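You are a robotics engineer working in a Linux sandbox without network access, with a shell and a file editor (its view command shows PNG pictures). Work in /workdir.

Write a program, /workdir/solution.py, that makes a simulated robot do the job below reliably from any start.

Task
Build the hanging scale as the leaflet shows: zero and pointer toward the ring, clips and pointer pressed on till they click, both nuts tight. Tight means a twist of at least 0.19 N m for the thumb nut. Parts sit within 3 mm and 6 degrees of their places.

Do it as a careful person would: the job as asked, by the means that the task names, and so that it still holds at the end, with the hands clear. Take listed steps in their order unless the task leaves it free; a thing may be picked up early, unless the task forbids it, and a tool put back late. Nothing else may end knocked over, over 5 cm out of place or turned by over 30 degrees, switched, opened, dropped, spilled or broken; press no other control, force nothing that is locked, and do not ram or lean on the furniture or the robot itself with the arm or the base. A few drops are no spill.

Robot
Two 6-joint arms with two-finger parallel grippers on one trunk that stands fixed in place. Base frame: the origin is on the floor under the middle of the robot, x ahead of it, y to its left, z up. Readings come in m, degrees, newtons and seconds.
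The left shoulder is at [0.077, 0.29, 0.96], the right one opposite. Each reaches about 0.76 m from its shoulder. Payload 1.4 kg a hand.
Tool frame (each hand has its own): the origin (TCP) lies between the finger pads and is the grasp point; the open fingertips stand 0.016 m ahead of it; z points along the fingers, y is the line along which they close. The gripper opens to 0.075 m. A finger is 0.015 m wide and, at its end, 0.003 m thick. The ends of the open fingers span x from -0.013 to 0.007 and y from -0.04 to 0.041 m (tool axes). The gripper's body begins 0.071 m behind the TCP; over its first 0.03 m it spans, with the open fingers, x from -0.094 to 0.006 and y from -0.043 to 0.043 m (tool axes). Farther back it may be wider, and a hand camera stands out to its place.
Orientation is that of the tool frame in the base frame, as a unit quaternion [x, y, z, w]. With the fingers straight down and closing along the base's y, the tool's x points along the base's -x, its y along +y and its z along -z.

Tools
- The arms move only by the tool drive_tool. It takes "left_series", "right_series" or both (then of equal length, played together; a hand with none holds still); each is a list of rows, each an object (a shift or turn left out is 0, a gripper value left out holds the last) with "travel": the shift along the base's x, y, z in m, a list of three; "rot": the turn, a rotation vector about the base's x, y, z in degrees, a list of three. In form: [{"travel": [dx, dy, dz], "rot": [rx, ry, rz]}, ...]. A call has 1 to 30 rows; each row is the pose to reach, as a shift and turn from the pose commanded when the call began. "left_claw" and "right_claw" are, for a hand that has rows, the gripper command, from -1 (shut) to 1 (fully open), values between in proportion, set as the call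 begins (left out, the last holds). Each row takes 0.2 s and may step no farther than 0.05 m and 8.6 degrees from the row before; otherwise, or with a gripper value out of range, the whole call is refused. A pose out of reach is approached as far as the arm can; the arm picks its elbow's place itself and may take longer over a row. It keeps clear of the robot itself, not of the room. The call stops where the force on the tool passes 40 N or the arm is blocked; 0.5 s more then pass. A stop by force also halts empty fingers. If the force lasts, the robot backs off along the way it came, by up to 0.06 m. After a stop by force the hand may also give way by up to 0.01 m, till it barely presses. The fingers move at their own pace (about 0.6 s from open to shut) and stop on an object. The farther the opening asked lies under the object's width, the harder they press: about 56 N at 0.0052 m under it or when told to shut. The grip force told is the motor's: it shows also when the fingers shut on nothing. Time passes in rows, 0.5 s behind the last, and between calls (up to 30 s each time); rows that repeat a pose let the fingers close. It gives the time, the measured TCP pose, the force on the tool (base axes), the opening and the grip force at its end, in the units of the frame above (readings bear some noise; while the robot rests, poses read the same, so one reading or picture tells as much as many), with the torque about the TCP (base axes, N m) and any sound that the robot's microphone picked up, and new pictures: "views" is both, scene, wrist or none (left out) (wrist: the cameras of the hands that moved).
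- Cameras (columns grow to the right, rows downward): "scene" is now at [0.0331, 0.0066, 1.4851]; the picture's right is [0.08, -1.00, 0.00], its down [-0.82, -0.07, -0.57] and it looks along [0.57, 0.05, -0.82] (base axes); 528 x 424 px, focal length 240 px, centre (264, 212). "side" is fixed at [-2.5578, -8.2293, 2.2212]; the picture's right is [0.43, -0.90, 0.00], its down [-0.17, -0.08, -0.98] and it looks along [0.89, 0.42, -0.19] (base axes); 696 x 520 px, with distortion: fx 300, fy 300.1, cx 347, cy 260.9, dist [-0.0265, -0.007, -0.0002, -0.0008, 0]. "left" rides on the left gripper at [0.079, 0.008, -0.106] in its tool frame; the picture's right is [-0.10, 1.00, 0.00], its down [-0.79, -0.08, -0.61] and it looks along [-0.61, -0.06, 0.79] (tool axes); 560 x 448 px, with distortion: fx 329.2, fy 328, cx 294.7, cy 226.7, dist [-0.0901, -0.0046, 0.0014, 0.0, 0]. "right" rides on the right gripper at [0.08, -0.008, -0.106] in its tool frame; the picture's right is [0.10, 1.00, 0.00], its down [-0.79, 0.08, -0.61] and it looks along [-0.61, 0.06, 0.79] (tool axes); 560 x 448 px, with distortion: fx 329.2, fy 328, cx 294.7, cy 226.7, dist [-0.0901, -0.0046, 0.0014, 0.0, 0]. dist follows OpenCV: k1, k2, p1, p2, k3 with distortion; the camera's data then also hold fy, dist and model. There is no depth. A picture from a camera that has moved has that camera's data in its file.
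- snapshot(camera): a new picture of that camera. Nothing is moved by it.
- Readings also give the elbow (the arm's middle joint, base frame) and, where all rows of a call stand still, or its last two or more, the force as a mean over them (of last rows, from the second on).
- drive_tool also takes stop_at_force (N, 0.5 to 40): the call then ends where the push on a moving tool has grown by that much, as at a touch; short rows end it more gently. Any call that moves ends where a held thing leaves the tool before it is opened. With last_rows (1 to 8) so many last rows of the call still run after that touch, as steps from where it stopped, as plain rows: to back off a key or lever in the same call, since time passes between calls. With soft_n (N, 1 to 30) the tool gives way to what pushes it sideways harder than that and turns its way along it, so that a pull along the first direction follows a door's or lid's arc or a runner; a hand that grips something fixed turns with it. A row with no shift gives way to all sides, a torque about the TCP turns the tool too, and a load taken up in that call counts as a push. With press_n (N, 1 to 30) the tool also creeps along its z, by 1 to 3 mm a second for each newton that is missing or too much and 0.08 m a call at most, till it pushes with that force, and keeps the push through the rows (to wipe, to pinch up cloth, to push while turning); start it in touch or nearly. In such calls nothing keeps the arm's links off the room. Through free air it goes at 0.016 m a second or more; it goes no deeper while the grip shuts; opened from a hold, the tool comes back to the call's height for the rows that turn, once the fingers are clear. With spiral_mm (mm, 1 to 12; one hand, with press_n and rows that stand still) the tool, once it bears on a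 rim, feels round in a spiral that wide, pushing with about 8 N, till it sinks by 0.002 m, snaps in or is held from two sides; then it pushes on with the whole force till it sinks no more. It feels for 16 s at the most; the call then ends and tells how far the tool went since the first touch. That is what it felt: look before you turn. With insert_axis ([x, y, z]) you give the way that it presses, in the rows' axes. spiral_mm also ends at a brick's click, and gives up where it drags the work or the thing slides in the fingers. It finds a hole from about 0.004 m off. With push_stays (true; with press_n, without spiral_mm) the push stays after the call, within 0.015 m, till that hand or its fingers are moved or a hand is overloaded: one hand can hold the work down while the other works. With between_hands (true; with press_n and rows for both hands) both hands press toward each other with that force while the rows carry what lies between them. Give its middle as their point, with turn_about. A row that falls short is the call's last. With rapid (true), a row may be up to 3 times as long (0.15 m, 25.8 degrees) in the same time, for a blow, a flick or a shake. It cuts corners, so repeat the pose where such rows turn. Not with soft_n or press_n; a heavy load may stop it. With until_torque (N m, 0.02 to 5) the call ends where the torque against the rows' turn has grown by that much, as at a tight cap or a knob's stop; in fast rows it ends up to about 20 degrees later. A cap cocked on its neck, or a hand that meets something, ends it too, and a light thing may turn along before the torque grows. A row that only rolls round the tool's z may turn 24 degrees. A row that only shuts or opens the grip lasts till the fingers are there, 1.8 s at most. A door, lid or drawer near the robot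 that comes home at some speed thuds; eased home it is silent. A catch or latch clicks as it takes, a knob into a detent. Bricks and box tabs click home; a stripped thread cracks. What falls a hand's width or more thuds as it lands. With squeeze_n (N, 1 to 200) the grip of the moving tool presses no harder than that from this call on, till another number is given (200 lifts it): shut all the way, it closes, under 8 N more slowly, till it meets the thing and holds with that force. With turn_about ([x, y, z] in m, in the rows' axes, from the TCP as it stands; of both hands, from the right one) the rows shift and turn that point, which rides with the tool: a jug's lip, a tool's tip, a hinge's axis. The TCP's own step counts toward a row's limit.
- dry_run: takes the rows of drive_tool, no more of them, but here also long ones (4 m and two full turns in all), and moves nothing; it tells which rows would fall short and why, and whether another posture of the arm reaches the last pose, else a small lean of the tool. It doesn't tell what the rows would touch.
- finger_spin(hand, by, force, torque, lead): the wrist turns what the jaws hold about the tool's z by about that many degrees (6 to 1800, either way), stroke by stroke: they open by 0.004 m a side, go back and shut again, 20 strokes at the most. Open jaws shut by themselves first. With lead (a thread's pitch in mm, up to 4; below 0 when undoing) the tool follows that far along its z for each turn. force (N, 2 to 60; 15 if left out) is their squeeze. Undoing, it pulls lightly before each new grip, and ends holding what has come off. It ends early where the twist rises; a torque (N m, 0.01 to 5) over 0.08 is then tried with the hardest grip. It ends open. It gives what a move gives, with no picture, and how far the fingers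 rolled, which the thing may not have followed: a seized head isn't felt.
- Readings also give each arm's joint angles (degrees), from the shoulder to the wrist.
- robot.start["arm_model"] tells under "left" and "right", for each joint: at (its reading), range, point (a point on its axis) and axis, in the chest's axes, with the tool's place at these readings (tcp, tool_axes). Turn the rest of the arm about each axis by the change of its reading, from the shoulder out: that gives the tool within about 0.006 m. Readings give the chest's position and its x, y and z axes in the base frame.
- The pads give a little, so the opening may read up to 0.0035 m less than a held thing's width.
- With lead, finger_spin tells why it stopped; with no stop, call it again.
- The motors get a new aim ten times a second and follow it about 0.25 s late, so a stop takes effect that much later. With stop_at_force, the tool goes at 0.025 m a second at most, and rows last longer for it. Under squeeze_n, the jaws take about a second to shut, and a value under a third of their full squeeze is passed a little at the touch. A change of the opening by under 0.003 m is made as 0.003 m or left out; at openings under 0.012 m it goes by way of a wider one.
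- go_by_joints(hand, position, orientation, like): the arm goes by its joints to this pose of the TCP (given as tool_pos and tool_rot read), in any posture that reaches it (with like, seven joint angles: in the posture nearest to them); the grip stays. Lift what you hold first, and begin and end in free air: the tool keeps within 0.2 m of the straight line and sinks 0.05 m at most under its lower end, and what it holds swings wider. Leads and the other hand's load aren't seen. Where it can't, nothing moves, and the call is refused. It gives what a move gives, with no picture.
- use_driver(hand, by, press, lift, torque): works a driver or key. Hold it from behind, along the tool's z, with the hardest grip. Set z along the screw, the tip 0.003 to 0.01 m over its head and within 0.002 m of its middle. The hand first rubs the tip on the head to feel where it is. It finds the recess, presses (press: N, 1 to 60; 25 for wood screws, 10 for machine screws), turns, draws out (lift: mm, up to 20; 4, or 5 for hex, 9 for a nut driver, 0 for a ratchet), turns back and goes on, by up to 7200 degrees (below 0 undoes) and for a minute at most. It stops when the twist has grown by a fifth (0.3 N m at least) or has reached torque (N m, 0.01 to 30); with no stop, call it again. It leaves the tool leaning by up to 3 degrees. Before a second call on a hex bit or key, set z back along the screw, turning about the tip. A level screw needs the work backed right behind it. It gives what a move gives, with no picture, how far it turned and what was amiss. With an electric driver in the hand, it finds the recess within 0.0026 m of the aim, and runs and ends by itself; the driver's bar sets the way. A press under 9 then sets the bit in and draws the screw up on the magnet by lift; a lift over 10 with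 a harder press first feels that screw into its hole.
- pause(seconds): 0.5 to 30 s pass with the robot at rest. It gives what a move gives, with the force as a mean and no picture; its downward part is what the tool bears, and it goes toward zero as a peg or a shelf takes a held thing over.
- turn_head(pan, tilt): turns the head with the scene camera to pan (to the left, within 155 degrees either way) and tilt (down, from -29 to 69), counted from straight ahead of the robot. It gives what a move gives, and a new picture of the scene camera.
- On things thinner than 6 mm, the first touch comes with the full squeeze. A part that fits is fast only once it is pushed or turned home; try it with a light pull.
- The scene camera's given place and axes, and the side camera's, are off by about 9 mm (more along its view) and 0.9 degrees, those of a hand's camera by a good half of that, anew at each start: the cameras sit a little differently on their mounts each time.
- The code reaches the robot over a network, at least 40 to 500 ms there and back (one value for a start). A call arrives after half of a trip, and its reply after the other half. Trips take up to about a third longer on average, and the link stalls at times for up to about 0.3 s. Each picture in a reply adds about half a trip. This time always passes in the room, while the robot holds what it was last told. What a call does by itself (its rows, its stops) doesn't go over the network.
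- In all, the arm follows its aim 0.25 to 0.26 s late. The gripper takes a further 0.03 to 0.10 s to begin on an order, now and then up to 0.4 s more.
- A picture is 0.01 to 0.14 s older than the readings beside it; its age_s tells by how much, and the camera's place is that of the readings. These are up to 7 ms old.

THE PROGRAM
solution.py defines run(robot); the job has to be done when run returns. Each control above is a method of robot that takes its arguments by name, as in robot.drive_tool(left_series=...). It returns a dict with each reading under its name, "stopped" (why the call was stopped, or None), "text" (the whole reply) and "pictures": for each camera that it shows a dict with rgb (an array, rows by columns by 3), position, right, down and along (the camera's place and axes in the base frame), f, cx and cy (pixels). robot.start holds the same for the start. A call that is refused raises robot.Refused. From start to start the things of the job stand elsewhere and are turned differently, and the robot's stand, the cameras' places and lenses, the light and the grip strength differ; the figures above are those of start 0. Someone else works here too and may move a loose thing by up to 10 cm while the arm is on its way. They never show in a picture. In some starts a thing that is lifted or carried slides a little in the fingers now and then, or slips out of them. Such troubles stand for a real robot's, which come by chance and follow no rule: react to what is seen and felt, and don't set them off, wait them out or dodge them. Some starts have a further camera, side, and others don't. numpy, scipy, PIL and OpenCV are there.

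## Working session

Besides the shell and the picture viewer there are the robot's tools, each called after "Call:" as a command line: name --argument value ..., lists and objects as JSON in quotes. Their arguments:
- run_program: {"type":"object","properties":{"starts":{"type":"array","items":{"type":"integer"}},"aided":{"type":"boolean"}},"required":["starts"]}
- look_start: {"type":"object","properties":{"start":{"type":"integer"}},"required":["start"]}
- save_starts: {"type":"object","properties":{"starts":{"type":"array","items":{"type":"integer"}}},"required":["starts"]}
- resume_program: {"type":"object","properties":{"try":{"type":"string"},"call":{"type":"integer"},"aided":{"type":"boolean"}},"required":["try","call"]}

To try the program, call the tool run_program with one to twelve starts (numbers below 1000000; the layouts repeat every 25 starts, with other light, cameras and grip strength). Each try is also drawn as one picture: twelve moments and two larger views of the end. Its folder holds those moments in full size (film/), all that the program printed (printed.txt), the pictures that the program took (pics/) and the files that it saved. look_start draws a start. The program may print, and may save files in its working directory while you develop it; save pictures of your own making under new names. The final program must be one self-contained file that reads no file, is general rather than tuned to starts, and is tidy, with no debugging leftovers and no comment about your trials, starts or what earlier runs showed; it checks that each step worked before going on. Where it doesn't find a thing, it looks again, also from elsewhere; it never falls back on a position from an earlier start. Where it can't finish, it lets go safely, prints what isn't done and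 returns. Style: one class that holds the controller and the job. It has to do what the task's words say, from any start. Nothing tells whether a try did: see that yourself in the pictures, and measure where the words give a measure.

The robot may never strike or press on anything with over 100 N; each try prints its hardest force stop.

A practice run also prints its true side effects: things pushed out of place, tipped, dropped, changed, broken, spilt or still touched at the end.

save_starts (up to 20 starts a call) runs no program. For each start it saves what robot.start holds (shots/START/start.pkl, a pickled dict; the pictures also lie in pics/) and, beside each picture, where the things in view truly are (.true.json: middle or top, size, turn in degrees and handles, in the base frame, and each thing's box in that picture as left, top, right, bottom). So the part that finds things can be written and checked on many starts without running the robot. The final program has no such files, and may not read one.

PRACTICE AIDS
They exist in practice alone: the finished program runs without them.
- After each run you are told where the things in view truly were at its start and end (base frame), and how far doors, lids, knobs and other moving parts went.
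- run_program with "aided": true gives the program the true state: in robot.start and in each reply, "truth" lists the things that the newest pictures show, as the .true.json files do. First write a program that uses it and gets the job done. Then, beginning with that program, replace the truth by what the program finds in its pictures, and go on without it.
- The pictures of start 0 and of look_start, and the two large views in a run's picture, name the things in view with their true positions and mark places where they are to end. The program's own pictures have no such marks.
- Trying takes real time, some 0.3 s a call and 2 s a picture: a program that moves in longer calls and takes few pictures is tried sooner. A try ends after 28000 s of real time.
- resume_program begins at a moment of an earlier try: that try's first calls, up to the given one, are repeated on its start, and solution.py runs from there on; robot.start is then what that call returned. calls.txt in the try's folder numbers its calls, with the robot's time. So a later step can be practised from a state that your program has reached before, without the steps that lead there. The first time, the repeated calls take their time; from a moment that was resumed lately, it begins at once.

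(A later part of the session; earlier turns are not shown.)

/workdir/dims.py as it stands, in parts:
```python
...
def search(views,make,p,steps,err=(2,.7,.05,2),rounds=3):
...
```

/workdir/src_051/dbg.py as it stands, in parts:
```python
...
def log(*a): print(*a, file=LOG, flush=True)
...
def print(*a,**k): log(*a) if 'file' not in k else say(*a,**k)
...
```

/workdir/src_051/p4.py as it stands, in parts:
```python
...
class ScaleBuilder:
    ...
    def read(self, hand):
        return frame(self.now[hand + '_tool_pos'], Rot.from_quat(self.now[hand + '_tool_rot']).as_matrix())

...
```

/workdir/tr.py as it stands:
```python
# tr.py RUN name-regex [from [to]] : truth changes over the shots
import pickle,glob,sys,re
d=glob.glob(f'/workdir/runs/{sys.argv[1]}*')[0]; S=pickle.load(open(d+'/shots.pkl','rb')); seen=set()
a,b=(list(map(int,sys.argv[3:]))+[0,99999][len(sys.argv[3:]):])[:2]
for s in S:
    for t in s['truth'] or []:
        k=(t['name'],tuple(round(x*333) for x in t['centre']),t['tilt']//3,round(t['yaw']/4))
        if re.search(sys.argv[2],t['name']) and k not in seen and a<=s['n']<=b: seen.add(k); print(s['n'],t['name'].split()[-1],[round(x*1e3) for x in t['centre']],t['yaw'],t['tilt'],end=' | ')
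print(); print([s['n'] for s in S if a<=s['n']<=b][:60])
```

Call:
run_program --starts '[115,116,117,118,119,120,121,122,123,124,125,127]' --aided true

```text
start 115: the program ran to its end; ended at 1764 s after 1043 calls; force stops 0; side effects: none; picture: runs/051_start115/film.png
truly, at the start (base frame, m): ring hanger middle [0.543, -0.445, 0.748], turned -9.0 degrees; hook bar middle [0.679, -0.244, 0.748], turned -95.0 degrees; coil spring middle [0.434, -0.106, 0.746], turned -10.0 degrees; coil spring middle [0.431, -0.35, 0.746], turned -10.0 degrees; brass pinion middle [0.52, 0.145, 0.778], turned -90.0 degrees; bearing bridge middle [0.478, 0.277, 0.751], turned -87.0 degrees; scale dial middle [0.755, -0.427, 0.745], turned -27.0 degrees; glazed cover middle [0.724, 0.323, 0.755], turned 89.0 degrees; scale pointer middle [0.458, -0.56, 0.746], turned 125.0 degrees; push clip middle [0.511, -0.028, 0.746], turned 67.0 degrees; thumb nut middle [0.49, -0.13, 0.753], turned 31.0 degrees; push clip middle [0.482, 0.033, 0.746], turned -94.0 degrees; thumb nut middle [0.474, 0.077, 0.753], turned 167.0 degrees; scale case middle [0.625, -0.05, 0.791], turned -90.0 degrees
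truly, at the end (base frame, m): ring hanger middle [0.538, -0.241, 0.752], turned -65.0 degrees; hook bar middle [0.398, -0.305, 0.752], turned -66.0 degrees; scale dial middle [0.454, -0.281, 0.787], turned -65.0 degrees; glazed cover middle [0.454, -0.281, 0.801], turned -66.0 degrees; scale pointer middle [0.474, -0.271, 0.803], turned -65.0 degrees; thumb nut middle [0.41, -0.184, 0.812], turned -109.0 degrees; thumb nut middle [0.494, -0.391, 0.751], turned -130.0 degrees; scale case middle [0.454, -0.28, 0.773], turned -66.0 degrees
306 views, clock 1764 calls 1043 cpu 121 MB 220

start 116: the program ran to its end; ended at 2543 s after 1417 calls; force stops 0; side effects: none; picture: runs/051_start116/film.png
truly, at the start (base frame, m): ring hanger middle [0.491, -0.382, 0.748], turned -21.0 degrees; hook bar middle [0.672, -0.265, 0.748], turned 120.0 degrees; coil spring middle [0.416, 0.034, 0.746], turned -84.0 degrees; coil spring middle [0.442, -0.15, 0.746], turned -112.0 degrees; brass pinion middle [0.47, 0.145, 0.778], turned -90.0 degrees; bearing bridge middle [0.471, 0.293, 0.76], turned -91.0 degrees; scale dial middle [0.74, -0.453, 0.745], turned -13.0 degrees; glazed cover middle [0.737, 0.299, 0.755], turned 22.0 degrees; scale pointer middle [0.454, -0.578, 0.746], turned -166.0 degrees; push clip middle [0.509, 0.477, 0.746], turned -91.0 degrees; thumb nut middle [0.655, 0.116, 0.753], turned 128.0 degrees; push clip middle [0.434, 0.259, 0.754], turned 30.0 degrees; thumb nut middle [0.533, 0.127, 0.753], turned 105.0 degrees; scale case middle [0.575, -0.05, 0.791], turned -90.0 degrees
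truly, at the end (base frame, m): ring hanger middle [0.38, 0.121, 0.752], turned 20.0 degrees; hook bar middle [0.428, -0.025, 0.752], turned 19.0 degrees; scale dial middle [0.41, 0.033, 0.787], turned 18.0 degrees; glazed cover middle [0.41, 0.032, 0.801], turned 17.0 degrees; scale pointer middle [0.403, 0.054, 0.803], turned 17.0 degrees; thumb nut middle [0.51, 0.064, 0.812], turned 10.0 degrees; thumb nut middle [0.308, 0.0, 0.812], turned 51.0 degrees
341 views, clock 2542 calls 1417 cpu 123 MB 226

start 117: the program ran to its end; ended at 2068 s after 1263 calls; force stops 0; side effects: scale nut0 on the floor; picture: runs/051_start117/film.png
truly, at the start (base frame, m): ring hanger middle [0.409, -0.204, 0.748], turned 131.0 degrees; hook bar middle [0.576, -0.144, 0.748], turned -77.0 degrees; coil spring middle [0.44, -0.021, 0.746], turned 108.0 degrees; coil spring middle [0.455, 0.105, 0.746], turned -138.0 degrees; brass pinion middle [0.47, 0.295, 0.778], turned -90.0 degrees; bearing bridge middle [0.468, 0.44, 0.76], turned -91.0 degrees; scale dial middle [0.64, -0.345, 0.745], turned 121.0 degrees; glazed cover middle [0.672, 0.464, 0.755], turned -176.0 degrees; scale pointer middle [0.502, -0.283, 0.746], turned -5.0 degrees; push clip middle [0.428, 0.393, 0.754], turned -13.0 degrees; thumb nut middle [0.66, 0.325, 0.753], turned 78.0 degrees; push clip middle [0.353, 0.383, 0.746], turned -123.0 degrees; thumb nut middle [0.417, 0.35, 0.764], turned -90.0 degrees; scale case middle [0.575, 0.1, 0.791], turned -90.0 degrees
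truly, at the end (base frame, m): ring hanger middle [0.444, -0.007, 0.752], turned -149.0 degrees; hook bar middle [0.366, 0.125, 0.752], turned -149.0 degrees; scale dial middle [0.396, 0.073, 0.787], turned -148.0 degrees; glazed cover middle [0.396, 0.072, 0.801], turned 31.0 degrees; scale pointer middle [0.408, 0.054, 0.803], turned -148.0 degrees; thumb nut middle [0.488, 0.127, 0.812], turned 64.0 degrees; scale case middle [0.397, 0.073, 0.773], turned -149.0 degrees
377 views, clock 2068 calls 1263 cpu 126 MB 236

start 118: the program ran to its end; ended at 1616 s after 983 calls; force stops 2, the hardest at 55 N; side effects: scale case tipped; scale cover is still touched; scale nut1 is still touched; picture: runs/051_start118/film.png
truly, at the start (base frame, m): ring hanger middle [0.41, -0.365, 0.748], turned -136.0 degrees; hook bar middle [0.62, -0.022, 0.748], turned 88.0 degrees; coil spring middle [0.372, 0.281, 0.746], turned 12.0 degrees; coil spring middle [0.391, -0.164, 0.746], turned -139.0 degrees; brass pinion middle [0.42, 0.395, 0.778], turned -90.0 degrees; bearing bridge middle [0.42, 0.542, 0.76], turned -90.0 degrees; scale dial middle [0.622, -0.237, 0.745], turned -94.0 degrees; glazed cover middle [0.692, 0.594, 0.755], turned 166.0 degrees; scale pointer middle [0.361, -0.015, 0.746], turned 10.0 degrees; thumb nut middle [0.382, 0.518, 0.761], turned -79.0 degrees; push clip middle [0.326, 0.549, 0.748], turned -101.0 degrees; thumb nut middle [0.518, 0.371, 0.753], turned -82.0 degrees; scale case middle [0.525, 0.2, 0.791], turned -90.0 degrees
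truly, at the end (base frame, m): ring hanger middle [0.307, 0.363, 0.827], turned -138.0 degrees; hook bar middle [0.219, 0.488, 0.816], turned -136.0 degrees; brass pinion middle [0.237, 0.428, 0.831], turned 160.0 degrees; scale dial middle [0.227, 0.421, 0.836], turned -138.0 degrees; glazed cover middle [0.218, 0.414, 0.843], turned 43.0 degrees; scale pointer middle [0.228, 0.395, 0.844], turned -141.0 degrees; thumb nut middle [0.382, 0.518, 0.761], turned -79.0 degrees; thumb nut middle [0.241, 0.441, 0.945], turned -80.0 degrees; scale case middle [0.238, 0.429, 0.831], turned -137.0 degrees
309 views, clock 1616 calls 983 cpu 134 MB 306

start 119: the program ran to its end; ended at 1994 s after 1299 calls; force stops 0; side effects: scale nut1 on the floor; picture: runs/051_start119/film.png
truly, at the start (base frame, m): ring hanger middle [0.469, -0.278, 0.748], turned -33.0 degrees; hook bar middle [0.707, -0.191, 0.748], turned 1.0 degrees; coil spring middle [0.55, -0.144, 0.746], turned -71.0 degrees; coil spring middle [0.45, 0.136, 0.746], turned 175.0 degrees; brass pinion middle [0.52, 0.245, 0.778], turned -90.0 degrees; bearing bridge middle [0.52, 0.392, 0.76], turned -90.0 degrees; scale dial middle [0.658, -0.425, 0.745], turned 118.0 degrees; glazed cover middle [0.795, 0.398, 0.755], turned 55.0 degrees; scale pointer middle [0.469, -0.464, 0.746], turned 57.0 degrees; push clip middle [0.43, 0.324, 0.746], turned -14.0 degrees; thumb nut middle [0.501, 0.108, 0.753], turned -146.0 degrees; push clip middle [0.593, 0.468, 0.746], turned 152.0 degrees; thumb nut middle [0.468, 0.444, 0.761], turned -152.0 degrees
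truly, at the end (base frame, m): ring hanger middle [0.474, 0.019, 0.752], turned -142.0 degrees; hook bar middle [0.381, 0.141, 0.752], turned -143.0 degrees; scale dial middle [0.417, 0.092, 0.787], turned -143.0 degrees; glazed cover middle [0.417, 0.092, 0.801], turned 37.0 degrees; scale pointer middle [0.43, 0.075, 0.803], turned -143.0 degrees; thumb nut middle [0.415, 0.191, 0.751], turned -139.0 degrees; scale case middle [0.417, 0.093, 0.773], turned -143.0 degrees
414 views, clock 1994 calls 1299 cpu 159 MB 221

start 120: the program ran to its end; ended at 1615 s after 1011 calls; force stops 0; side effects: none; picture: runs/051_start120/film.png
truly, at the start (base frame, m): ring hanger middle [0.408, -0.268, 0.748], turned 127.0 degrees; hook bar middle [0.64, -0.2, 0.748], turned -86.0 degrees; coil spring middle [0.431, -0.094, 0.746], turned -133.0 degrees; coil spring middle [0.444, 0.075, 0.746], turned 175.0 degrees; brass pinion middle [0.47, 0.195, 0.778], turned -90.0 degrees; bearing bridge middle [0.468, 0.31, 0.759], turned -89.0 degrees; scale dial middle [0.637, -0.379, 0.745], turned 61.0 degrees; glazed cover middle [0.703, 0.384, 0.755], turned 38.0 degrees; scale pointer middle [0.403, -0.454, 0.746], turned 144.0 degrees; push clip middle [0.402, 0.317, 0.754], turned -15.0 degrees; thumb nut middle [0.372, 0.138, 0.753], turned -39.0 degrees; push clip middle [0.521, 0.3, 0.746], turned 76.0 degrees; thumb nut middle [0.366, 0.046, 0.753], turned 141.0 degrees; scale case middle [0.575, 0.0, 0.791], turned -90.0 degrees
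truly, at the end (base frame, m): ring hanger middle [0.46, -0.011, 0.752], turned -148.0 degrees; hook bar middle [0.374, 0.115, 0.752], turned -146.0 degrees; scale dial middle [0.408, 0.065, 0.787], turned -146.0 degrees; glazed cover middle [0.408, 0.065, 0.801], turned -145.0 degrees; scale pointer middle [0.421, 0.047, 0.803], turned -146.0 degrees; thumb nut middle [0.496, 0.126, 0.812], turned 56.0 degrees; thumb nut middle [0.321, 0.005, 0.812], turned -26.0 degrees; scale case middle [0.408, 0.065, 0.773], turned -145.0 degrees
266 views, clock 1615 calls 1011 cpu 96 MB 214

start 121: the program ran to its end; ended at 1243 s after 576 calls; force stops 0; side effects: none; picture: runs/051_start121/film.png
truly, at the start (base frame, m): ring hanger middle [0.467, -0.281, 0.748], turned -87.0 degrees; hook bar middle [0.549, -0.174, 0.748], turned -86.0 degrees; coil spring middle [0.459, 0.047, 0.746], turned -34.0 degrees; coil spring middle [0.419, -0.06, 0.746], turned -118.0 degrees; brass pinion middle [0.47, 0.245, 0.778], turned -90.0 degrees; bearing bridge middle [0.443, 0.344, 0.756], turned -91.0 degrees; scale dial middle [0.634, -0.358, 0.745], turned 178.0 degrees; glazed cover middle [0.725, 0.409, 0.755], turned 52.0 degrees; scale pointer middle [0.404, -0.408, 0.746], turned 137.0 degrees; push clip middle [0.404, 0.355, 0.754], turned 37.0 degrees; thumb nut middle [0.36, 0.254, 0.751], turned -173.0 degrees; push clip middle [0.459, 0.177, 0.746], turned -27.0 degrees; thumb nut middle [0.398, 0.15, 0.753], turned 61.0 degrees; scale case middle [0.575, 0.05, 0.791], turned -90.0 degrees
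truly, at the end (base frame, m): ring hanger middle [0.445, -0.026, 0.752], turned -30.0 degrees; hook bar middle [0.368, -0.159, 0.752], turned -30.0 degrees; coil spring middle [0.429, -0.123, 0.753], turned 150.0 degrees; coil spring middle [0.371, -0.088, 0.753], turned -30.0 degrees; brass pinion middle [0.398, -0.106, 0.774], turned 60.0 degrees; bearing bridge middle [0.444, 0.344, 0.758], turned -91.0 degrees; scale dial middle [0.634, -0.358, 0.745], turned 178.0 degrees; glazed cover middle [0.725, 0.409, 0.755], turned 52.0 degrees; scale pointer middle [0.404, -0.408, 0.746], turned 137.0 degrees; thumb nut middle [0.36, 0.254, 0.751], turned -173.0 degrees; thumb nut middle [0.398, 0.15, 0.753], turned 61.0 degrees; scale case middle [0.398, -0.106, 0.773], turned -30.0 degrees
199 views, clock 1242 calls 576 cpu 64 MB 226

start 122: the program ran to its end; ended at 1853 s after 1019 calls; force stops 0; side effects: scale nut1 on the floor; picture: runs/051_start122/film.png
truly, at the start (base frame, m): ring hanger middle [0.417, -0.38, 0.748], turned 133.0 degrees; hook bar middle [0.726, 0.162, 0.748], turned 175.0 degrees; coil spring middle [0.407, 0.199, 0.746], turned 146.0 degrees; coil spring middle [0.414, -0.094, 0.746], turned -3.0 degrees; brass pinion middle [0.47, 0.345, 0.778], turned -90.0 degrees; bearing bridge middle [0.462, 0.493, 0.76], turned -94.0 degrees; scale dial middle [0.689, -0.324, 0.745], turned -99.0 degrees; glazed cover middle [0.649, 0.516, 0.755], turned 108.0 degrees; scale pointer middle [0.735, -0.094, 0.746], turned -67.0 degrees; thumb nut middle [0.432, 0.035, 0.753], turned 140.0 degrees; push clip middle [0.734, 0.294, 0.746], turned -125.0 degrees; thumb nut middle [0.402, 0.585, 0.754], turned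 97.0 degrees
truly, at the end (base frame, m): ring hanger middle [0.478, -0.02, 0.752], turned -117.0 degrees; hook bar middle [0.343, 0.051, 0.752], turned -117.0 degrees; scale dial middle [0.396, 0.023, 0.787], turned -117.0 degrees; glazed cover middle [0.396, 0.023, 0.801], turned 62.0 degrees; scale pointer middle [0.416, 0.013, 0.803], turned -117.0 degrees; thumb nut middle [0.446, 0.117, 0.812], turned 53.0 degrees
304 views, clock 1853 calls 1019 cpu 133 MB 256

start 123: the program ran to its end; ended at 1989 s after 1033 calls; force stops 0; side effects: none; picture: runs/051_start123/film.png
truly, at the start (base frame, m): ring hanger middle [0.442, -0.205, 0.748], turned -164.0 degrees; hook bar middle [0.616, -0.114, 0.748], turned 84.0 degrees; coil spring middle [0.438, -0.001, 0.746], turned -16.0 degrees; coil spring middle [0.426, 0.194, 0.746], turned 140.0 degrees; brass pinion middle [0.47, 0.345, 0.778], turned -90.0 degrees; bearing bridge middle [0.449, 0.46, 0.759], turned -79.0 degrees; scale dial middle [0.753, -0.302, 0.745], turned 46.0 degrees; glazed cover middle [0.785, 0.478, 0.755], turned 150.0 degrees; scale pointer middle [0.492, -0.354, 0.746], turned -101.0 degrees; push clip middle [0.516, 0.355, 0.746], turned -53.0 degrees; thumb nut middle [0.592, 0.408, 0.753], turned -148.0 degrees; push clip middle [0.371, 0.381, 0.746], turned 78.0 degrees; scale case middle [0.575, 0.15, 0.791], turned -90.0 degrees
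truly, at the end (base frame, m): ring hanger middle [0.478, -0.044, 0.752], turned -124.0 degrees; hook bar middle [0.35, 0.042, 0.752], turned -124.0 degrees; scale dial middle [0.401, 0.008, 0.787], turned -125.0 degrees; glazed cover middle [0.401, 0.008, 0.801], turned -124.0 degrees; scale pointer middle [0.418, -0.004, 0.803], turned -125.0 degrees; thumb nut middle [0.342, -0.08, 0.812], turned 98.0 degrees; thumb nut middle [0.459, 0.096, 0.812], turned -151.0 degrees
276 views, clock 1989 calls 1033 cpu 117 MB 267

start 124: the program ran to its end; ended at 704 s after 344 calls; force stops 0; side effects: none; picture: runs/051_start124/film.png
truly, at the start (base frame, m): ring hanger middle [0.439, -0.273, 0.748], turned -155.0 degrees; hook bar middle [0.652, -0.138, 0.748], turned 101.0 degrees; coil spring middle [0.408, -0.091, 0.746], turned 147.0 degrees; coil spring middle [0.417, 0.14, 0.746], turned 90.0 degrees; brass pinion middle [0.47, 0.245, 0.778], turned -90.0 degrees; bearing bridge middle [0.421, 0.393, 0.751], turned -91.0 degrees; scale dial middle [0.696, -0.302, 0.745], turned -178.0 degrees; glazed cover middle [0.681, 0.4, 0.755], turned 27.0 degrees; scale pointer middle [0.547, -0.364, 0.746], turned 170.0 degrees; push clip middle [0.507, 0.552, 0.746], turned -141.0 degrees; thumb nut middle [0.363, 0.317, 0.753], turned 22.0 degrees; push clip middle [0.465, 0.53, 0.746], turned 168.0 degrees; thumb nut middle [0.438, 0.192, 0.753], turned 131.0 degrees
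truly, at the end (base frame, m): ring hanger middle [0.482, -0.151, 0.752], turned -120.0 degrees; hook bar middle [0.349, -0.075, 0.752], turned -120.0 degrees; coil spring middle [0.421, -0.077, 0.753], turned 60.0 degrees; coil spring middle [0.387, -0.135, 0.753], turned 60.0 degrees; brass pinion middle [0.402, -0.105, 0.774], turned -166.0 degrees; bearing bridge middle [0.38, 0.428, 0.747], turned -91.0 degrees; scale dial middle [0.696, -0.302, 0.745], turned -178.0 degrees; glazed cover middle [0.681, 0.4, 0.755], turned 27.0 degrees; scale pointer middle [0.547, -0.364, 0.746], turned 170.0 degrees; push clip middle [0.507, 0.552, 0.746], turned -141.0 degrees; thumb nut middle [0.363, 0.317, 0.753], turned 22.0 degrees; push clip middle [0.465, 0.53, 0.746], turned 168.0 degrees; thumb nut middle [0.438, 0.192, 0.753], turned 131.0 degrees; scale case middle [0.402, -0.105, 0.773], turned -120.0 degrees
116 views, clock 703 calls 344 cpu 48 MB 217

start 125: the program ran to its end; ended at 1289 s after 631 calls; force stops 0; side effects: none; picture: runs/051_start125/film.png
truly, at the start (base frame, m): ring hanger middle [0.416, -0.203, 0.748], turned 169.0 degrees; hook bar middle [0.584, -0.107, 0.748], turned -85.0 degrees; coil spring middle [0.441, 0.048, 0.746], turned -1.0 degrees; coil spring middle [0.728, 0.085, 0.746], turned 120.0 degrees; brass pinion middle [0.47, 0.295, 0.778], turned -90.0 degrees; bearing bridge middle [0.456, 0.444, 0.76], turned -92.0 degrees; scale dial middle [0.685, -0.309, 0.745], turned 174.0 degrees; glazed cover middle [0.717, 0.446, 0.755], turned 55.0 degrees; scale pointer middle [0.468, -0.356, 0.746], turned -115.0 degrees; push clip middle [0.358, 0.332, 0.746], turned -82.0 degrees; thumb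 nut middle [0.372, 0.186, 0.753], turned 129.0 degrees; thumb nut middle [0.392, 0.029, 0.753], turned 124.0 degrees; scale case middle [0.575, 0.1, 0.791], turned -90.0 degrees
truly, at the end (base frame, m): ring hanger middle [0.456, -0.052, 0.752], turned -135.0 degrees; hook bar middle [0.347, 0.056, 0.752], turned -135.0 degrees; coil spring middle [0.416, 0.036, 0.753], turned 46.0 degrees; coil spring middle [0.665, 0.263, 0.747], turned -4.0 degrees; brass pinion middle [0.47, 0.295, 0.778], turned -90.0 degrees; bearing bridge middle [0.456, 0.444, 0.76], turned -92.0 degrees; scale dial middle [0.685, -0.309, 0.745], turned 174.0 degrees; glazed cover middle [0.717, 0.446, 0.755], turned 55.0 degrees; scale pointer middle [0.468, -0.356, 0.746], turned -115.0 degrees; push clip middle [0.358, 0.332, 0.746], turned -82.0 degrees; thumb nut middle [0.372, 0.186, 0.753], turned 129.0 degrees; push clip middle [0.47, 0.582, 0.746], turned -164.0 degrees; thumb nut middle [0.429, 0.158, 0.756], turned -2.0 degrees
199 views, clock 1289 calls 631 cpu 85 MB 250

start 127: the program ran to its end; ended at 1845 s after 1190 calls; force stops 0; side effects: none; picture: runs/051_start127/film.png
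truly, at the start (base frame, m): ring hanger middle [0.387, -0.351, 0.748], turned -4.0 degrees; hook bar middle [0.671, -0.201, 0.748], turned -80.0 degrees; coil spring middle [0.406, -0.081, 0.746], turned 37.0 degrees; coil spring middle [0.474, -0.272, 0.746], turned -163.0 degrees; brass pinion middle [0.47, 0.195, 0.778], turned -90.0 degrees; bearing bridge middle [0.47, 0.342, 0.76], turned -90.0 degrees; scale dial middle [0.639, -0.415, 0.745], turned -124.0 degrees; glazed cover middle [0.71, 0.354, 0.755], turned 166.0 degrees; scale pointer middle [0.41, -0.498, 0.746], turned 92.0 degrees; push clip middle [0.407, 0.472, 0.746], turned -163.0 degrees; thumb nut middle [0.428, 0.377, 0.761], turned -40.0 degrees; push clip middle [0.446, 0.464, 0.746], turned 74.0 degrees; thumb nut middle [0.403, 0.056, 0.753], turned 164.0 degrees; scale case middle [0.575, 0.0, 0.791], turned -90.0 degrees
truly, at the end (base frame, m): ring hanger middle [0.362, 0.1, 0.752], turned 11.0 degrees; hook bar middle [0.39, -0.051, 0.752], turned 10.0 degrees; scale dial middle [0.378, 0.01, 0.787], turned 10.0 degrees; glazed cover middle [0.379, 0.009, 0.801], turned 10.0 degrees; scale pointer middle [0.375, 0.031, 0.803], turned 10.0 degrees; thumb nut middle [0.275, -0.01, 0.812], turned 97.0 degrees; thumb nut middle [0.484, 0.028, 0.812], turned 45.0 degrees
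302 views, clock 1845 calls 1190 cpu 105 MB 228
```

```bash
cd /workdir; cat why.py; python why.py 051 | cut -c1-220
```

```text
import sys,glob,re
for d in sorted(glob.glob(f'/workdir/runs/{sys.argv[1]}*')):
    L=open(d+'/log.txt').read().split('\n'); print('==',d[-12:]); step=n=''
    for l in L:
        m=re.search(r'\[call (\d+)\]',l)
        if m: n=m[1]
        if l.startswith('> fit_part') or l.startswith('> move_case') or l.startswith('> tighten'): step=l.split('[')[0][2:].replace('fit_part ','')
        if l.startswith(('Trying','Stopped','While','The scale')) or 'STOP' in l and 'torque grew' not in l: print('  ',step,n,l.strip()[:110])
        if l.startswith('FINAL'):
            print('  ',' '.join(re.sub(r'\s+',' ',p) for p in l.split('|') if any(k in p for k in('dial','pointer','nut')) and 'n/a' not in p)[:170])
== 051_start115
   tighten 0  721 Trying again: a nut is not tight.
   tighten 1  1026 Trying again: the nut is not in its place.
   nut 1  1039 Stopped, as the nut is out of reach. Not fitted: nut
    dial [ 0.9 -0.4 -0.5 1. 0. ]   pointer [ 0.3 0.9 -1. 1. 0. ]   nut [ 0.4 -1.1 -5.8 -0. 0. ]   nut [ 11.7 -8.6 -66.8 -0. 71. ]
== 051_start116
   pointer 0  611 Trying again: the pointer does not click.
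   tighten 1  1090 The scale is built.
    dial [ 1.3 0.6 -0.5 0. 0. ]   pointer [ 0.7 1.8 -1. -1. 0. ]   nut [ 0.1 0.8 -5.8 0. 0. ]   nut [-0.1 -0.8 -5.8 -0. 0. ]
== 051_start117
   nut 1  887 Trying again: the nut does not go on.
   nut 1  1216 Stopped, as no nut found. Not fitted: nut
    dial [ 0.9 -0.5 -0.5 1. 0. ]   pointer [ 0.7 1. -1. 1. 0. ]   nut [ 0.2 0.6 -5.8 -0. 0. ]   nut [-211.8 0.6 -5.8 -0. 0. ]
== 051_start118
   dial 0  579 Trying again: the case has moved.
   tighten 0  937 Trying again: the nut is not in its place.
   nut 0  953 Trying again: the case has moved.
   nut 0  957 STOP 958 drive_tool stopped in row 29 (left hand): the force on the tool passed its limit at 55 N (the reading
   nut 0  957 Trying again: the arm met something on its way, or lost its load.
   nut 0  960 STOP 963 drive_tool stopped in row 4 (left hand): the arm was blocked; the commanded pose is now the measured 
   nut 0  960 Trying again: the hand met something, or lost its load.
   nut 0  964 STOP 969 drive_tool stopped in row 1 (left hand): the arm was blocked; the commanded pose is now the measured 
   nut 0  964 Trying again: the hand met something, or lost its load.
   nut 0  970 STOP 974 drive_tool stopped in row 2 (left hand): the arm was blocked; the commanded pose is now the measured 
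   nut 0  970 Trying again: the hand met something, or lost its load.
   nut 0  970 Stopped, as a step failed again and again. Not fitted: nut, nut
   nut 0  975 STOP 979 drive_tool stopped in row 2 (left hand): the force on the tool passed its limit at 49 N (the readings
   nut 0  975 While clearing the hands, the hand met something, or lost its load.
    dial [13. -1. -8.5 -1. 57. ]   pointer [ 25.7 0.3 -17. -4. 60. ]   nut [86.4 -1.4 68.2 0. 57. ]   nut [-125.6 -1.4 68.2 0. 57. ]
== 051_start119
   nut 0  777 Trying again: the nut is not in its place.
   nut 0  803 STOP 814 drive_tool stopped in row 2 (left hand): the held thing left the tool; the commanded pose is now the 
   nut 0  803 Trying again: the hand met something, or lost its load.
   nut 0  846 Trying again: the nut does not go on.
   nut 0  1067 STOP 1068 drive_tool stopped in row 5 (left hand): the held thing left the tool; the commanded pose is now the
   nut 0  1067 Trying again: the arm met something on its way, or lost its load.
   nut 0  1254 Stopped, as no nut found. Not fitted: nut, nut
    dial [ 0.6 0.8 -0.5 0. 0. ]   pointer [ 0.5 1.2 -1. 0. 0. ]   nut [ 48.6 -79.5 -66.8 0. 72. ]   nut [-163.4 -79.5 -66.8 0. 72. ]
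== 051_start120
   tighten 1  894 The scale is built.
    dial [ 0. 0. -0.5 -1. 0. ]   pointer [-0.7 1.2 -1. -1. 0. ]   nut [-1.1 0.5 -5.8 -0. 0. ]   nut [-0.3 -0.8 -5.8 0. 0. ]
== 051_start121
   bridge 0  494 Stopped, as no bridge found. Not fitted: bridge, clip, clip, dial, pointer, cover, nut, nut
    dial [ 330.4 -100.2 -42.5 -152. 0. ]   pointer [ 160.9 -238.1 -58. 167. 0. ]   nut [-22. 221.7 -64.8 0. 90. ]   nut [-234. 221.7 -64.8 0. 90. ]
== 051_start122
   clip 1  436 STOP 439 drive_tool stopped in row 1 (left hand): the held thing left the tool; the commanded pose is now the 
   clip 1  436 Trying again: the hand met something, or lost its load.
   nut 1  861 STOP 870 drive_tool stopped in row 1 (right hand): the held thing left the tool; the commanded pose is now the
   nut 1  966 Stopped, as no nut found. Not fitted: nut
   
== 051_start123
   cover 0  604 Trying again: the cover is held the wrong way.
   tighten 1  915 The scale is built.
    dial [-0.6 0.8 -0.5 -1. 0. ]   pointer [-0.5 0.6 -1. -1. 0. ]   nut [ 0.1 -0.3 -5.8 -0. 0. ]   nut [-0.6 1.1 -5.8 -0. 0. ]
== 051_start124
   bridge 0  340 Stopped, as the bridge is out of reach. Not fitted: bridge, clip, clip, dial, pointer, cover, nut, nut
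    dial [ 23.6 353.1 -42.5 -58. 0. ]   pointer [132.1 247.9 -58. -70. 0. ]   nut [-169.2 -117.3 -64.8 -0. 90. ]   nut [-381.2 -117.3 -64.8 -0. 90. ]
== 051_start125
   spring 1  607 Stopped, as the spring could not be picked up. Not fitted: spring, pinion, bridge, clip, clip, dial, pointer, 
    dial [ 20.5 436.3 -42.5 -51. 0. ]   pointer [214.4 296.3 -58. 20. 0. ]   nut [-22.7 -75. -61.8 0. 180. ]   nut [-234.7 -75. -61.8 0. 180. ]
== 051_start127
   tighten 1  970 The scale is built.
    dial [-0.8 1.2 -0.5 0. 0. ]   pointer [-0.1 1.4 -1. 0. 0. ]   nut [ 0.3 -0.7 -5.8 0. 0. ]   nut [ 0.7 0.5 -5.8 0. 0. ]
```

```bash
cd /workdir && cat > nl.py <<'E'
# nl.py RUN from to : nut log in brief
import sys,re
L=open(f'/workdir/runs/{sys.argv[1]}/log.txt').read().split('\n'); a,b=map(int,sys.argv[2:4]); n=0
for l in L:
    m=re.search(r'(?:\[call |#|call |STOP )(\d+)',l)
    if m: n=int(m[1])
    if a<=n<=b and not l.startswith('  see') and not l.startswith('> route'):
        l=re.sub(r'\s+',' ',l); l=re.sub(r"drive_tool \{'(\w+)': ([\d.]+)\}",r'\1 \2',l); l=re.sub(r'(offset #\d+ \[ ?\S+ \S+ \S+) \S+ \S+ \S+ ?\]',r'\1]',l); print(l[:int(sys.argv[4]) if sys.argv[4:] else 120])
E
python nl.py 051_start115 660 745; echo; python nl.py 051_start115 985 1043
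```

```text
RELEASE cover #661 est [0. 0. 0.] true [1.4 0.4 0. 0. 0. ]
< fit_part None
CHECKPOINT cap ('cover', 0) 661 t=1027
> draw_back [call 661]
> fit_part nut 0 [call 661]
<route 11.3 left 38 tilt 15 from [457.7 82. 753.3] h77.2 t90.0 to [434.5 26.5 753.3] h-30.0 t90.0 cpu 0.8
<route 0.5 right 22 tilt 15 from [427.9 -87. 740.8] h-135.0 t0.0 to None cpu 0.0
<route 0.5 right 22 tilt 15 from [427.9 -87. 740.8] h-135.0 t0.0 to None cpu 0.0
> take nut [call 661]
 lower left -1.5 Fz 1.2
 grip w 24.6
< take True
> gauge nut [call 671]
 offset #674 [ 3.2 -2.3 25.] true [ 4.7 -0.4 26.5 -0. 2. ]
 offset #677 [-0.6 -0.4 14.1] true [ 1.2 1.6 15.5 -0. 1. ]
 call 678 press_n 3 r [ 411.1 -211.5 849.1] F [-2.2 -0.3 6.1] w 24.6 52.6 
 offset #679 [-0.5 0.2 -1.5] true [ 1.2 1.6 0.5 -0. 1. ]
> insert nut [call 681]
 offset #683 [-0.2 -0. 18.4] true [ 1.7 1.3 18.2 -0. 1. ]
 offset #685 [ 0.4 -0.5 8.8] true [ 1.2 0.5 9.2 -0. 1. ]
 offset #689 [-0.5 0.8 8.2] true [ 0.8 1.8 8.2 -0. 1. ]
 offset #693 [-1.5 -0.7 8.] true [ 0.3 1. 7.2 -0. 1. ]
 offset #697 [-1. -0.1 8.7] true [ 1.7 1.3 8.2 -0. 1. ]
 offset #699 [-0.1 0.5 9.1] true [ 1.7 1.3 8.2 -0. 1. ]
 call 703 press_n 4 r [ 397. -190.3 839.1] F [-0.5 -0.1 5.6] w 24.6 52.3 
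 offset #704 [-0.4 -1.1 4.4] true [ 2.1 -0. 4.2 -0. 1. ]
 offset #709 [-0.3 -0.9 8.9] true [ 1.6 0.2 8.2 -0. 1. ]
 offset #713 [-0.1 0.7 8.7] true [ 2.1 1.1 8.2 -0. 1. ]
 offset #716 [-0.4 -0.1 8.5] true [ 2.1 1.1 8.2 -0. 0. ]
 call 717 press_n 4 r [ 396.9 -188.5 835.4] F [2.7 0.5 5.9] w 24.6 53.1 
 offset #718 [-1.7 -0.5 0.6] true [-0.2 0.1 0.2 -0. 0. ]
< insert None
 grip w 42.7
RELEASE nut #721 est [0. 0. 0.] true [-0.2 0.1 0.2 -0. 0. ]
< fit_part None
> tighten 0 [call 721]
 call 727 press_n 3 r [ 413.4 -208.8 839.8] F [3.5 1.9 6. ] w 3.3 0.1 
 grip w 24.6
 call 735 until_torque 0.2 r [ 402.4 -184.3 843.4] F [ 1.8 5. -0.5] w 24.6 53.1 
 grip w 24.4
 call 739 until_torque 0.2 r [ 397.5 -185.5 845.6] F [0.6 4.6 1.4] w 24.2 53.2 
 grip w 24.2
 call 744 until_torque 0.2 r [ 401.6 -184.1 844.6] F [-1.3 1.2 -0.3] w 24.2 52.6 
 grip w 24.2

> seek_case [call 1026]
add nut [ 491.8 -391.7 753.2] h55.3 t75.5 #1036
RELEASE nut #1036 est None true [ 11.7 -8.6 -66.5 -0. 71. ]
Trying again: the nut is not in its place.
> empty_hands [call 1036]
> seek_case [call 1036]
> draw_back [call 1039]
> fit_part nut 1 [call 1039]
<route inf left 0 tilt 90 from [ 478.3 -382.3 753.3] h54.9 t89.8 to None cpu 0.0
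<route inf left 0 tilt 90 from [ 478.3 -382.3 753.3] h54.9 t89.8 to None cpu 0.0
<route inf left 0 tilt 90 from [ 478.3 -382.3 753.3] h54.9 t89.8 to None cpu 0.0
> draw_near nut [call 1039]
Traceback (most recent call last):
 File "solution.py", line 2227, in _persist
 try: ScaleBuilder.persist(s,step,*a)
 ~~~~~~~~~~~~~~~~~~~~^^^^^^^^^^^
 File "solution.py", line 2095, in persist
 return step(*arguments)
 File "solution.py", line 2067, in do_step
 self.fit_part(kind, index)
 ~~~~~~~~~~~~~^^^^^^^^^^^^^
 File "solution.py", line 2197, in f
 r=getattr(ScaleBuilder,name)(s,*a,**k)
 File "solution.py", line 2046, in fit_part
 self.fetch(thing, final.min(0))
 ~~~~~~~~~~^^^^^^^^^^^^^^^^^^^^^
 File "solution.py", line 1745, in fetch
 self.draw_near(thing)
 ~~~~~~~~~~~~~~^^^^^^^
 File "solution.py", line 2197, in f
 r=getattr(ScaleBuilder,name)(s,*a,**k)
 File "solution.py", line 1697, in draw_near
 raise RuntimeError(f'the {kind} is out of reach')
RuntimeError: the nut is out of reach

Stopped, as the nut is out of reach. Not fitted: nut
> empty_hands [call 1039]
FINAL hook bar [ 0.1 -1.8 -0.5 0. 0. ] | hanger [-0.8 0.1 0. 1. 0. ] | spring [0.3 1. 0.5 0. 0. ] | spring [-0.1 0.4 0.5
```

```bash
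cd /workdir && python nl.py 051_start115 700 985 | grep -v "grip w\|until_torque 0.2" | sed -n '/Trying/,$p' | head -90; python tr.py 051_start115 nut 960 1030 | cut -c1-900
```

```text
Trying again: a nut is not tight.
> empty_hands [call 816]
> seek_case [call 816]
> draw_back [call 818]
 lower left 0.0 Fz 1.2
> seek_case [call 826]
> tighten 0 [call 828]
 call 833 press_n 3 r [ 411.5 -207.5 834.5] F [-0.7 -0.2 5.5] w 3.7 0.1 
 STOP 845 drive_tool stopped in row 4 (right hand): the torque grew by the amount asked; the commanded pose is now the m
 call 850 until_torque 0.32 r [ 404.4 -179.7 840.8] F [-0.6 1.2 0.7] w 24.6 53.0 
RELEASE nut #855 est [0. 0. 0.] true [ 0.5 -0.1 0. -0. 0. ]
CHECKPOINT tighten ('nut', 0) 855 t=1388
> draw_back [call 855]
> fit_part nut 1 [call 855]
<route 11.3 left 38 tilt 15 from [457.7 82. 753.3] h77.2 t90.0 to [426.2 76.7 753.3] h0.0 t90.0 cpu 0.7
<route 11.3 left 38 tilt 15 from [457.7 82. 753.3] h77.2 t90.0 to [426.2 76.7 753.3] h0.0 t90.0 cpu 0.7
> take nut [call 855]
 lower left -0.4 Fz 1.7
< take True
> put nut [call 866]
 lower left -0.9 Fz 7.8
<route 7.3 right 19 tilt 52 from [424.6 74.9 753.3] h-180.0 t90.0 to None cpu 0.8
> take nut [call 875]
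 lower left 1.8 Fz 0.1
< take True
> gauge nut [call 888]
 offset #891 [-0.6 1.3 23.1] true [ 1. 0.3 24.5 -0. 0. ]
 offset #893 [-1.3 0.3 13.7] true [ 0. -1.5 15.5 -0. 1. ]
 call 894 press_n 3 r [ 484.3 -351.9 846.2] F [-3.8 1.7 5.5] w 24.4 53.0 
 offset #895 [-0.9 0.4 -1.9] true [ 0.5 -0.6 0.5 -0. 2. ]
> insert nut [call 897]
 offset #899 [-1.7 2. 19.8] true [-0.5 0.1 19.2 -0. 0. ]
 offset #901 [-1. -0. 16.] true [-0. -1.3 15.2 -0. 1. ]
 offset #903 [ 0.3 0. 8.6] true [ 1.3 -0.8 8.2 -0. 1. ]
 call 904 press_n 4 r [ 496.8 -376.6 835.6] F [-2.8 1.7 5.5] w 24.4 53.0 
 offset #905 [ 1.9 -0. 4.1] true [ 2.2 -1.3 4.2 -0. 1. ]
 offset #910 [-0.5 -1.3 7.9] true [-0.2 -1.8 5.2 -0. 1. ]
 offset #912 [ 1. -0. 8.2] true [ 1.6 -0.5 7.2 -0. 1. ]
 offset #916 [-1. -0.8 8.9] true [-0.2 -1.8 7.2 -0. 1. ]
 offset #919 [ 0.2 0.3 9.] true [ 1.6 -0.5 8.2 -0. 1. ]
 call 920 press_n 4 r [ 499.1 -371.1 836.1] F [-0.8 -1.1 6.3] w 24.4 53.1 
 offset #921 [-2.9 4.5 4.6] true [-1.3 2.8 5.2 -0. 1. ]
 offset #926 [-0.6 -0.7 6.7] true [ 0.3 -0.9 5.2 -0. 1. ]
 offset #928 [ 0.4 -0.4 8.6] true [ 1.2 -1.4 7.2 -0. 1. ]
 call 929 press_n 4 r [ 496.9 -374.2 831.8] F [-0.8 -1.4 5.5] w 24.4 52.7 
 offset #930 [-1.2 -0.2 0.2] true [ 0.4 -0.4 0.2 -0. 0. ]
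< insert None
RELEASE nut #933 est [0. 0. 0.] true [ 0.4 -0.4 0.2 -0. 0. ]
< fit_part None
> tighten 1 [call 933]
 call 937 press_n 3 r [ 490.2 -344.5 830.9] F [0.9 0.6 5.2] w 4.6 0.1 
> seek nut [call 958]
> seek_case [call 979]
960 nut [410, -184, 812] -109.0 0 | 960 nut [494, -391, 751] -130.0 71 | 
[960, 963, 966, 968, 971, 974, 976, 979, 982, 985, 988, 991, 994, 996, 998, 1000, 1002, 1005, 1008, 1011, 1014, 1016, 1019, 1022, 1024, 1026, 1028]
```

```bash
cd /workdir && python nl.py 051_start115 933 958; python tr.py 051_start115 "nut|case" 933 952 | cut -c1-1500; python nl.py 051_start115 790 816 | grep -v "grip w"; grep -n "see #8[01][0-9]" runs/051_start115/log.txt | cut -c1-100 | head -12; python tr.py 051_start115 "case|cover" 721 816 | tr '|' '\n' | grep cover | awk 'NR%2'; python ov.py 051_start115 4 330 933:-:100 936:-:100 940:-:100 947:-:100 794:-:200 803:-:200 812:-:200 816:-:200
```

```text
RELEASE nut #933 est [0. 0. 0.] true [ 0.4 -0.4 0.2 -0. 0. ]
< fit_part None
> tighten 1 [call 933]
 call 937 press_n 3 r [ 490.2 -344.5 830.9] F [0.9 0.6 5.2] w 4.6 0.1 
 grip w 24.2
 call 944 until_torque 0.2 r [ 501.3 -378.7 835.9] F [ 7.9 -1.9 -0.6] w 24.2 52.8 
 grip w 0.0
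 grip w 13.0
> seek nut [call 958]
933 nut [404, -178, 812] -106.0 0 | 933 nut [500, -367, 818] -98.0 0 | 933 case [452, -272, 773] -63.0 0 | 939 nut [410, -184, 812] -109.0 0 | 939 nut [498, -377, 818] -102.0 0 | 939 case [454, -280, 773] -66.0 0 | 951 nut [494, -391, 751] -130.0 71 | 
[933, 935, 939, 951]
 call 791 until_torque 0.2 r [ 427.7 -170. 843.4] F [6.8 3.5 0.9] w 24.2 53.1 
 call 795 until_torque 0.2 r [ 426.1 -169.8 844.5] F [4.4 1.9 3.4] w 24.2 52.5 
 call 801 until_torque 0.2 r [ 428.7 -169.7 843.8] F [8.1 3.6 0. ] w 24.2 52.9 
 call 805 until_torque 0.2 r [ 431.3 -169.2 843.8] F [ 5.5 3.9 -0.6] w 24.2 53.1 
 call 810 until_torque 0.2 r [ 434.6 -168.4 844.2] F [7.8 3. 2.7] w 24.0 53.0 
RELEASE nut #816 est [0. 0. 0.] true [-0.6 0.2 0.8 0. 0. ]
Trying again: a nut is not tight.
> empty_hands [call 816]
> seek_case [call 816]
937:  see #807 r case 0.41 159 [ 1.4  1.2 -0.  -0.  -0.  -1.5]
938:  see #807 r case 0.4 157 [ 1.2  1.2 -0.  -0.  -0.  -1.5]
939:  see #807 r case 0.41 44 [ 1.4  1.1 -0.  -0.  -0.  -1.5]
944:  see #816 r case 0.95 238 [-1.2  1.2 -5.5 -0.2  0.2 -1.3]
945:  see #816 r case 0.88 15 [-1.1  1.2 -5.5 -0.2  0.2 -1.3]
946:  see #816 r nut 0.8 71 [ 1.1  2.4 -5.8 -0.2  0.2 -1.3]
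951:  see #818 r case 0.76 412 [-0.9 -3.4 -1.9 -0.8 -0.3  0.6]
952:  see #818 r case 0.66 361 [ 0.3 -3.5 -1.9 -0.9 -1.6  9. ]
953:  see #818 r case 0.7 375 [-0.9 -3.4 -2.  -0.9 -0.3 -5.5]
954:  see #818 r case 0.59 359 [ 0.5 -3.7 -1.8 -1.2 -1.5 70.6]
955:  see #818 r case 0.63 375 [ 0.1 -3.5 -1.9 -0.8 -1.2 76.2]
956:  see #818 r case 0.58 360 [ 0.3 -3.7 -1.8 -1.1 -1.3 63.2]
721 cover [451, -278, 801] -60.0 0 
 750 cover [455, -275, 801] -64.0 0 
 777 cover [460, -271, 801] -69.0 0 
 807 cover [464, -269, 801] -72.0 0 
```

View /workdir/v/a.png

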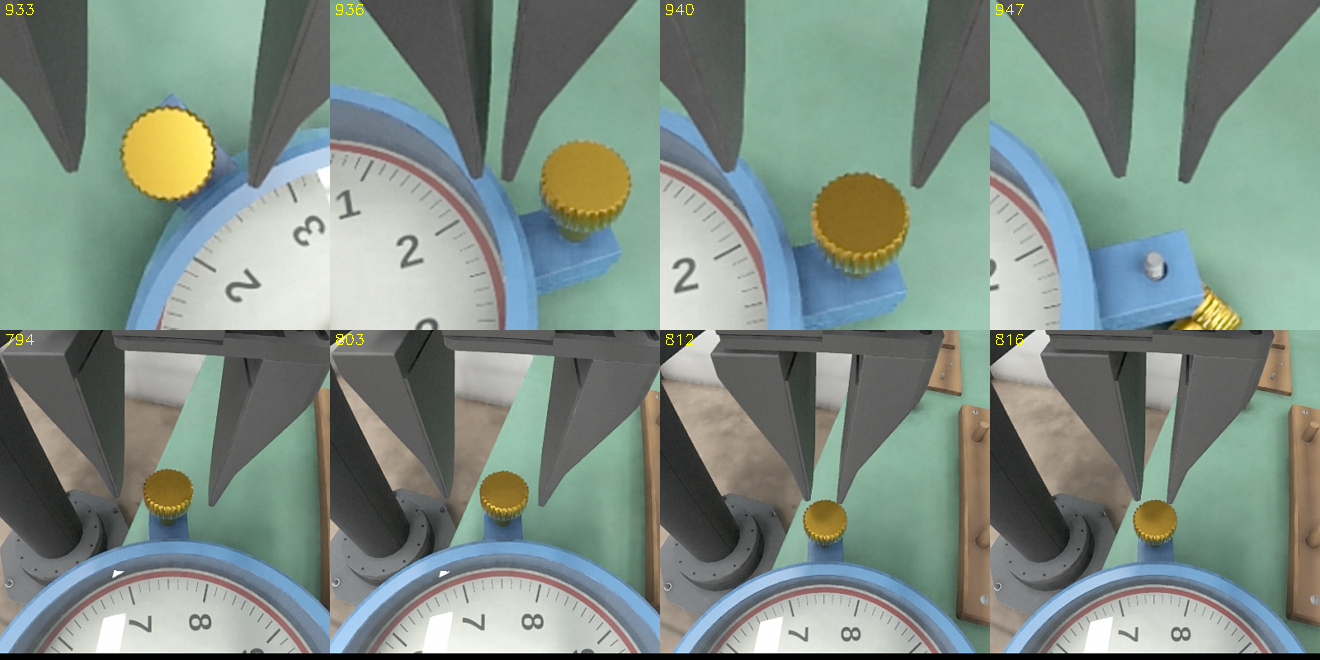

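```bash
cd /workdir && grep -E "see #9(35|39|46|47)" runs/051_start115/log.txt | cut -c1-100; python nl.py 051_start117 840 1015 | grep -v "grip w" | awk '/offset/{last=$0; if(p){print; p=0}; next} /press_n/{print last; p=1; next} {print}' | cut -c1-110 | head -90
```

```text
  see #935 r case 0.89 407 [ 1.4 -1.8  0.4  0.1 -0.2  0.2]
  see #939 r case 0.22 101 [ 0.2 -6.4 -0.  -0.  -0.   0.4]
  see #939 r case 0.67 291 [ 1.2 -9.2 -0.   0.   0.  -0. ]
  see #939 r case 0.16 17 [ 1.3 -8.9 -0.   0.   0.  -0. ]
 lower left -1.1 Fz 3.2
< take True
> put nut [call 846]
 lower left 4.6 Fz 12.7
> seek nut [call 855]
add nut [ 381.7 -127.4 753.9] h13.7 t90.3 #858
<route 7.4 right 19 tilt 53 from [ 377.8 -111.4 753.3] h-166.3 t90.0 to None cpu 0.8
> take nut [call 858]
 lower left -1.3 Fz 4.0
< take True
> gauge nut [call 869]
 offset #882 [ 2.7 -0.9 12.8] true [ 2.7 -4.2 14.5 -0. 17. ]
 offset #885 [-3.3 -0.8 -2.4] true [-1.8 -3.8 0.5 -0. 18. ]
> insert nut [call 887]
 offset #899 [ 0. -0.4 8.7] true [-0. -4.2 8.2 -0. 17. ]
 offset #901 [-2.3 -3.9 -4.4] true [-1.6 -6.8 -3.8 -0. 19. ]
 offset #910 [ 0.5 -0.2 8.1] true [ 0.8 -4.7 7.2 -0. 17. ]
 offset #912 [-2.6 -4. -4.6] true [-0.7 -7.3 -3.8 -0. 19. ]
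 offset #927 [-0.2 0. 8.8] true [ 0.3 -3.7 8.2 -0. 17. ]
 offset #929 [ 3.1 -2.7 -4.3] true [ 3.9 -5.4 -3.8 -0. 19. ]
 offset #947 [ 0. -0.1 8.2] true [ 1.6 -3.4 7.2 -0. 17. ]
 offset #949 [-2. -4.6 -4.2] true [-0.7 -7.3 -3.8 -0. 20. ]
 offset #968 [ 0.3 0.6 8.1] true [ 0.7 -2.9 6.2 -0. 18. ]
 offset #971 [-2.6 -4.2 -3.9] true [-2.1 -7.6 -3.8 -0. 19. ]
 offset #987 [-0.1 0.3 8.5] true [ 0.4 -4.4 7.2 -0. 17. ]
 offset #989 [-3.1 -3. -4.3] true [-2.4 -6.2 -3.8 -0. 20. ]
 offset #997 [-0.1 -0.6 9.2] true [ 0.4 -4.5 8.2 -0. 17. ]
 offset #999 [ 1.9 -4.4 -3.6] true [ 2.4 -8. -3.8 -0. 19. ]
 offset #1006 [-0.3 -0.2 9.1] true [ 0.1 -3.5 8.2 -0. 17. ]
 offset #1008 [ 3.4 -2.6 -3.7] true [ 3.9 -5.4 -3.8 -0. 19. ]
```

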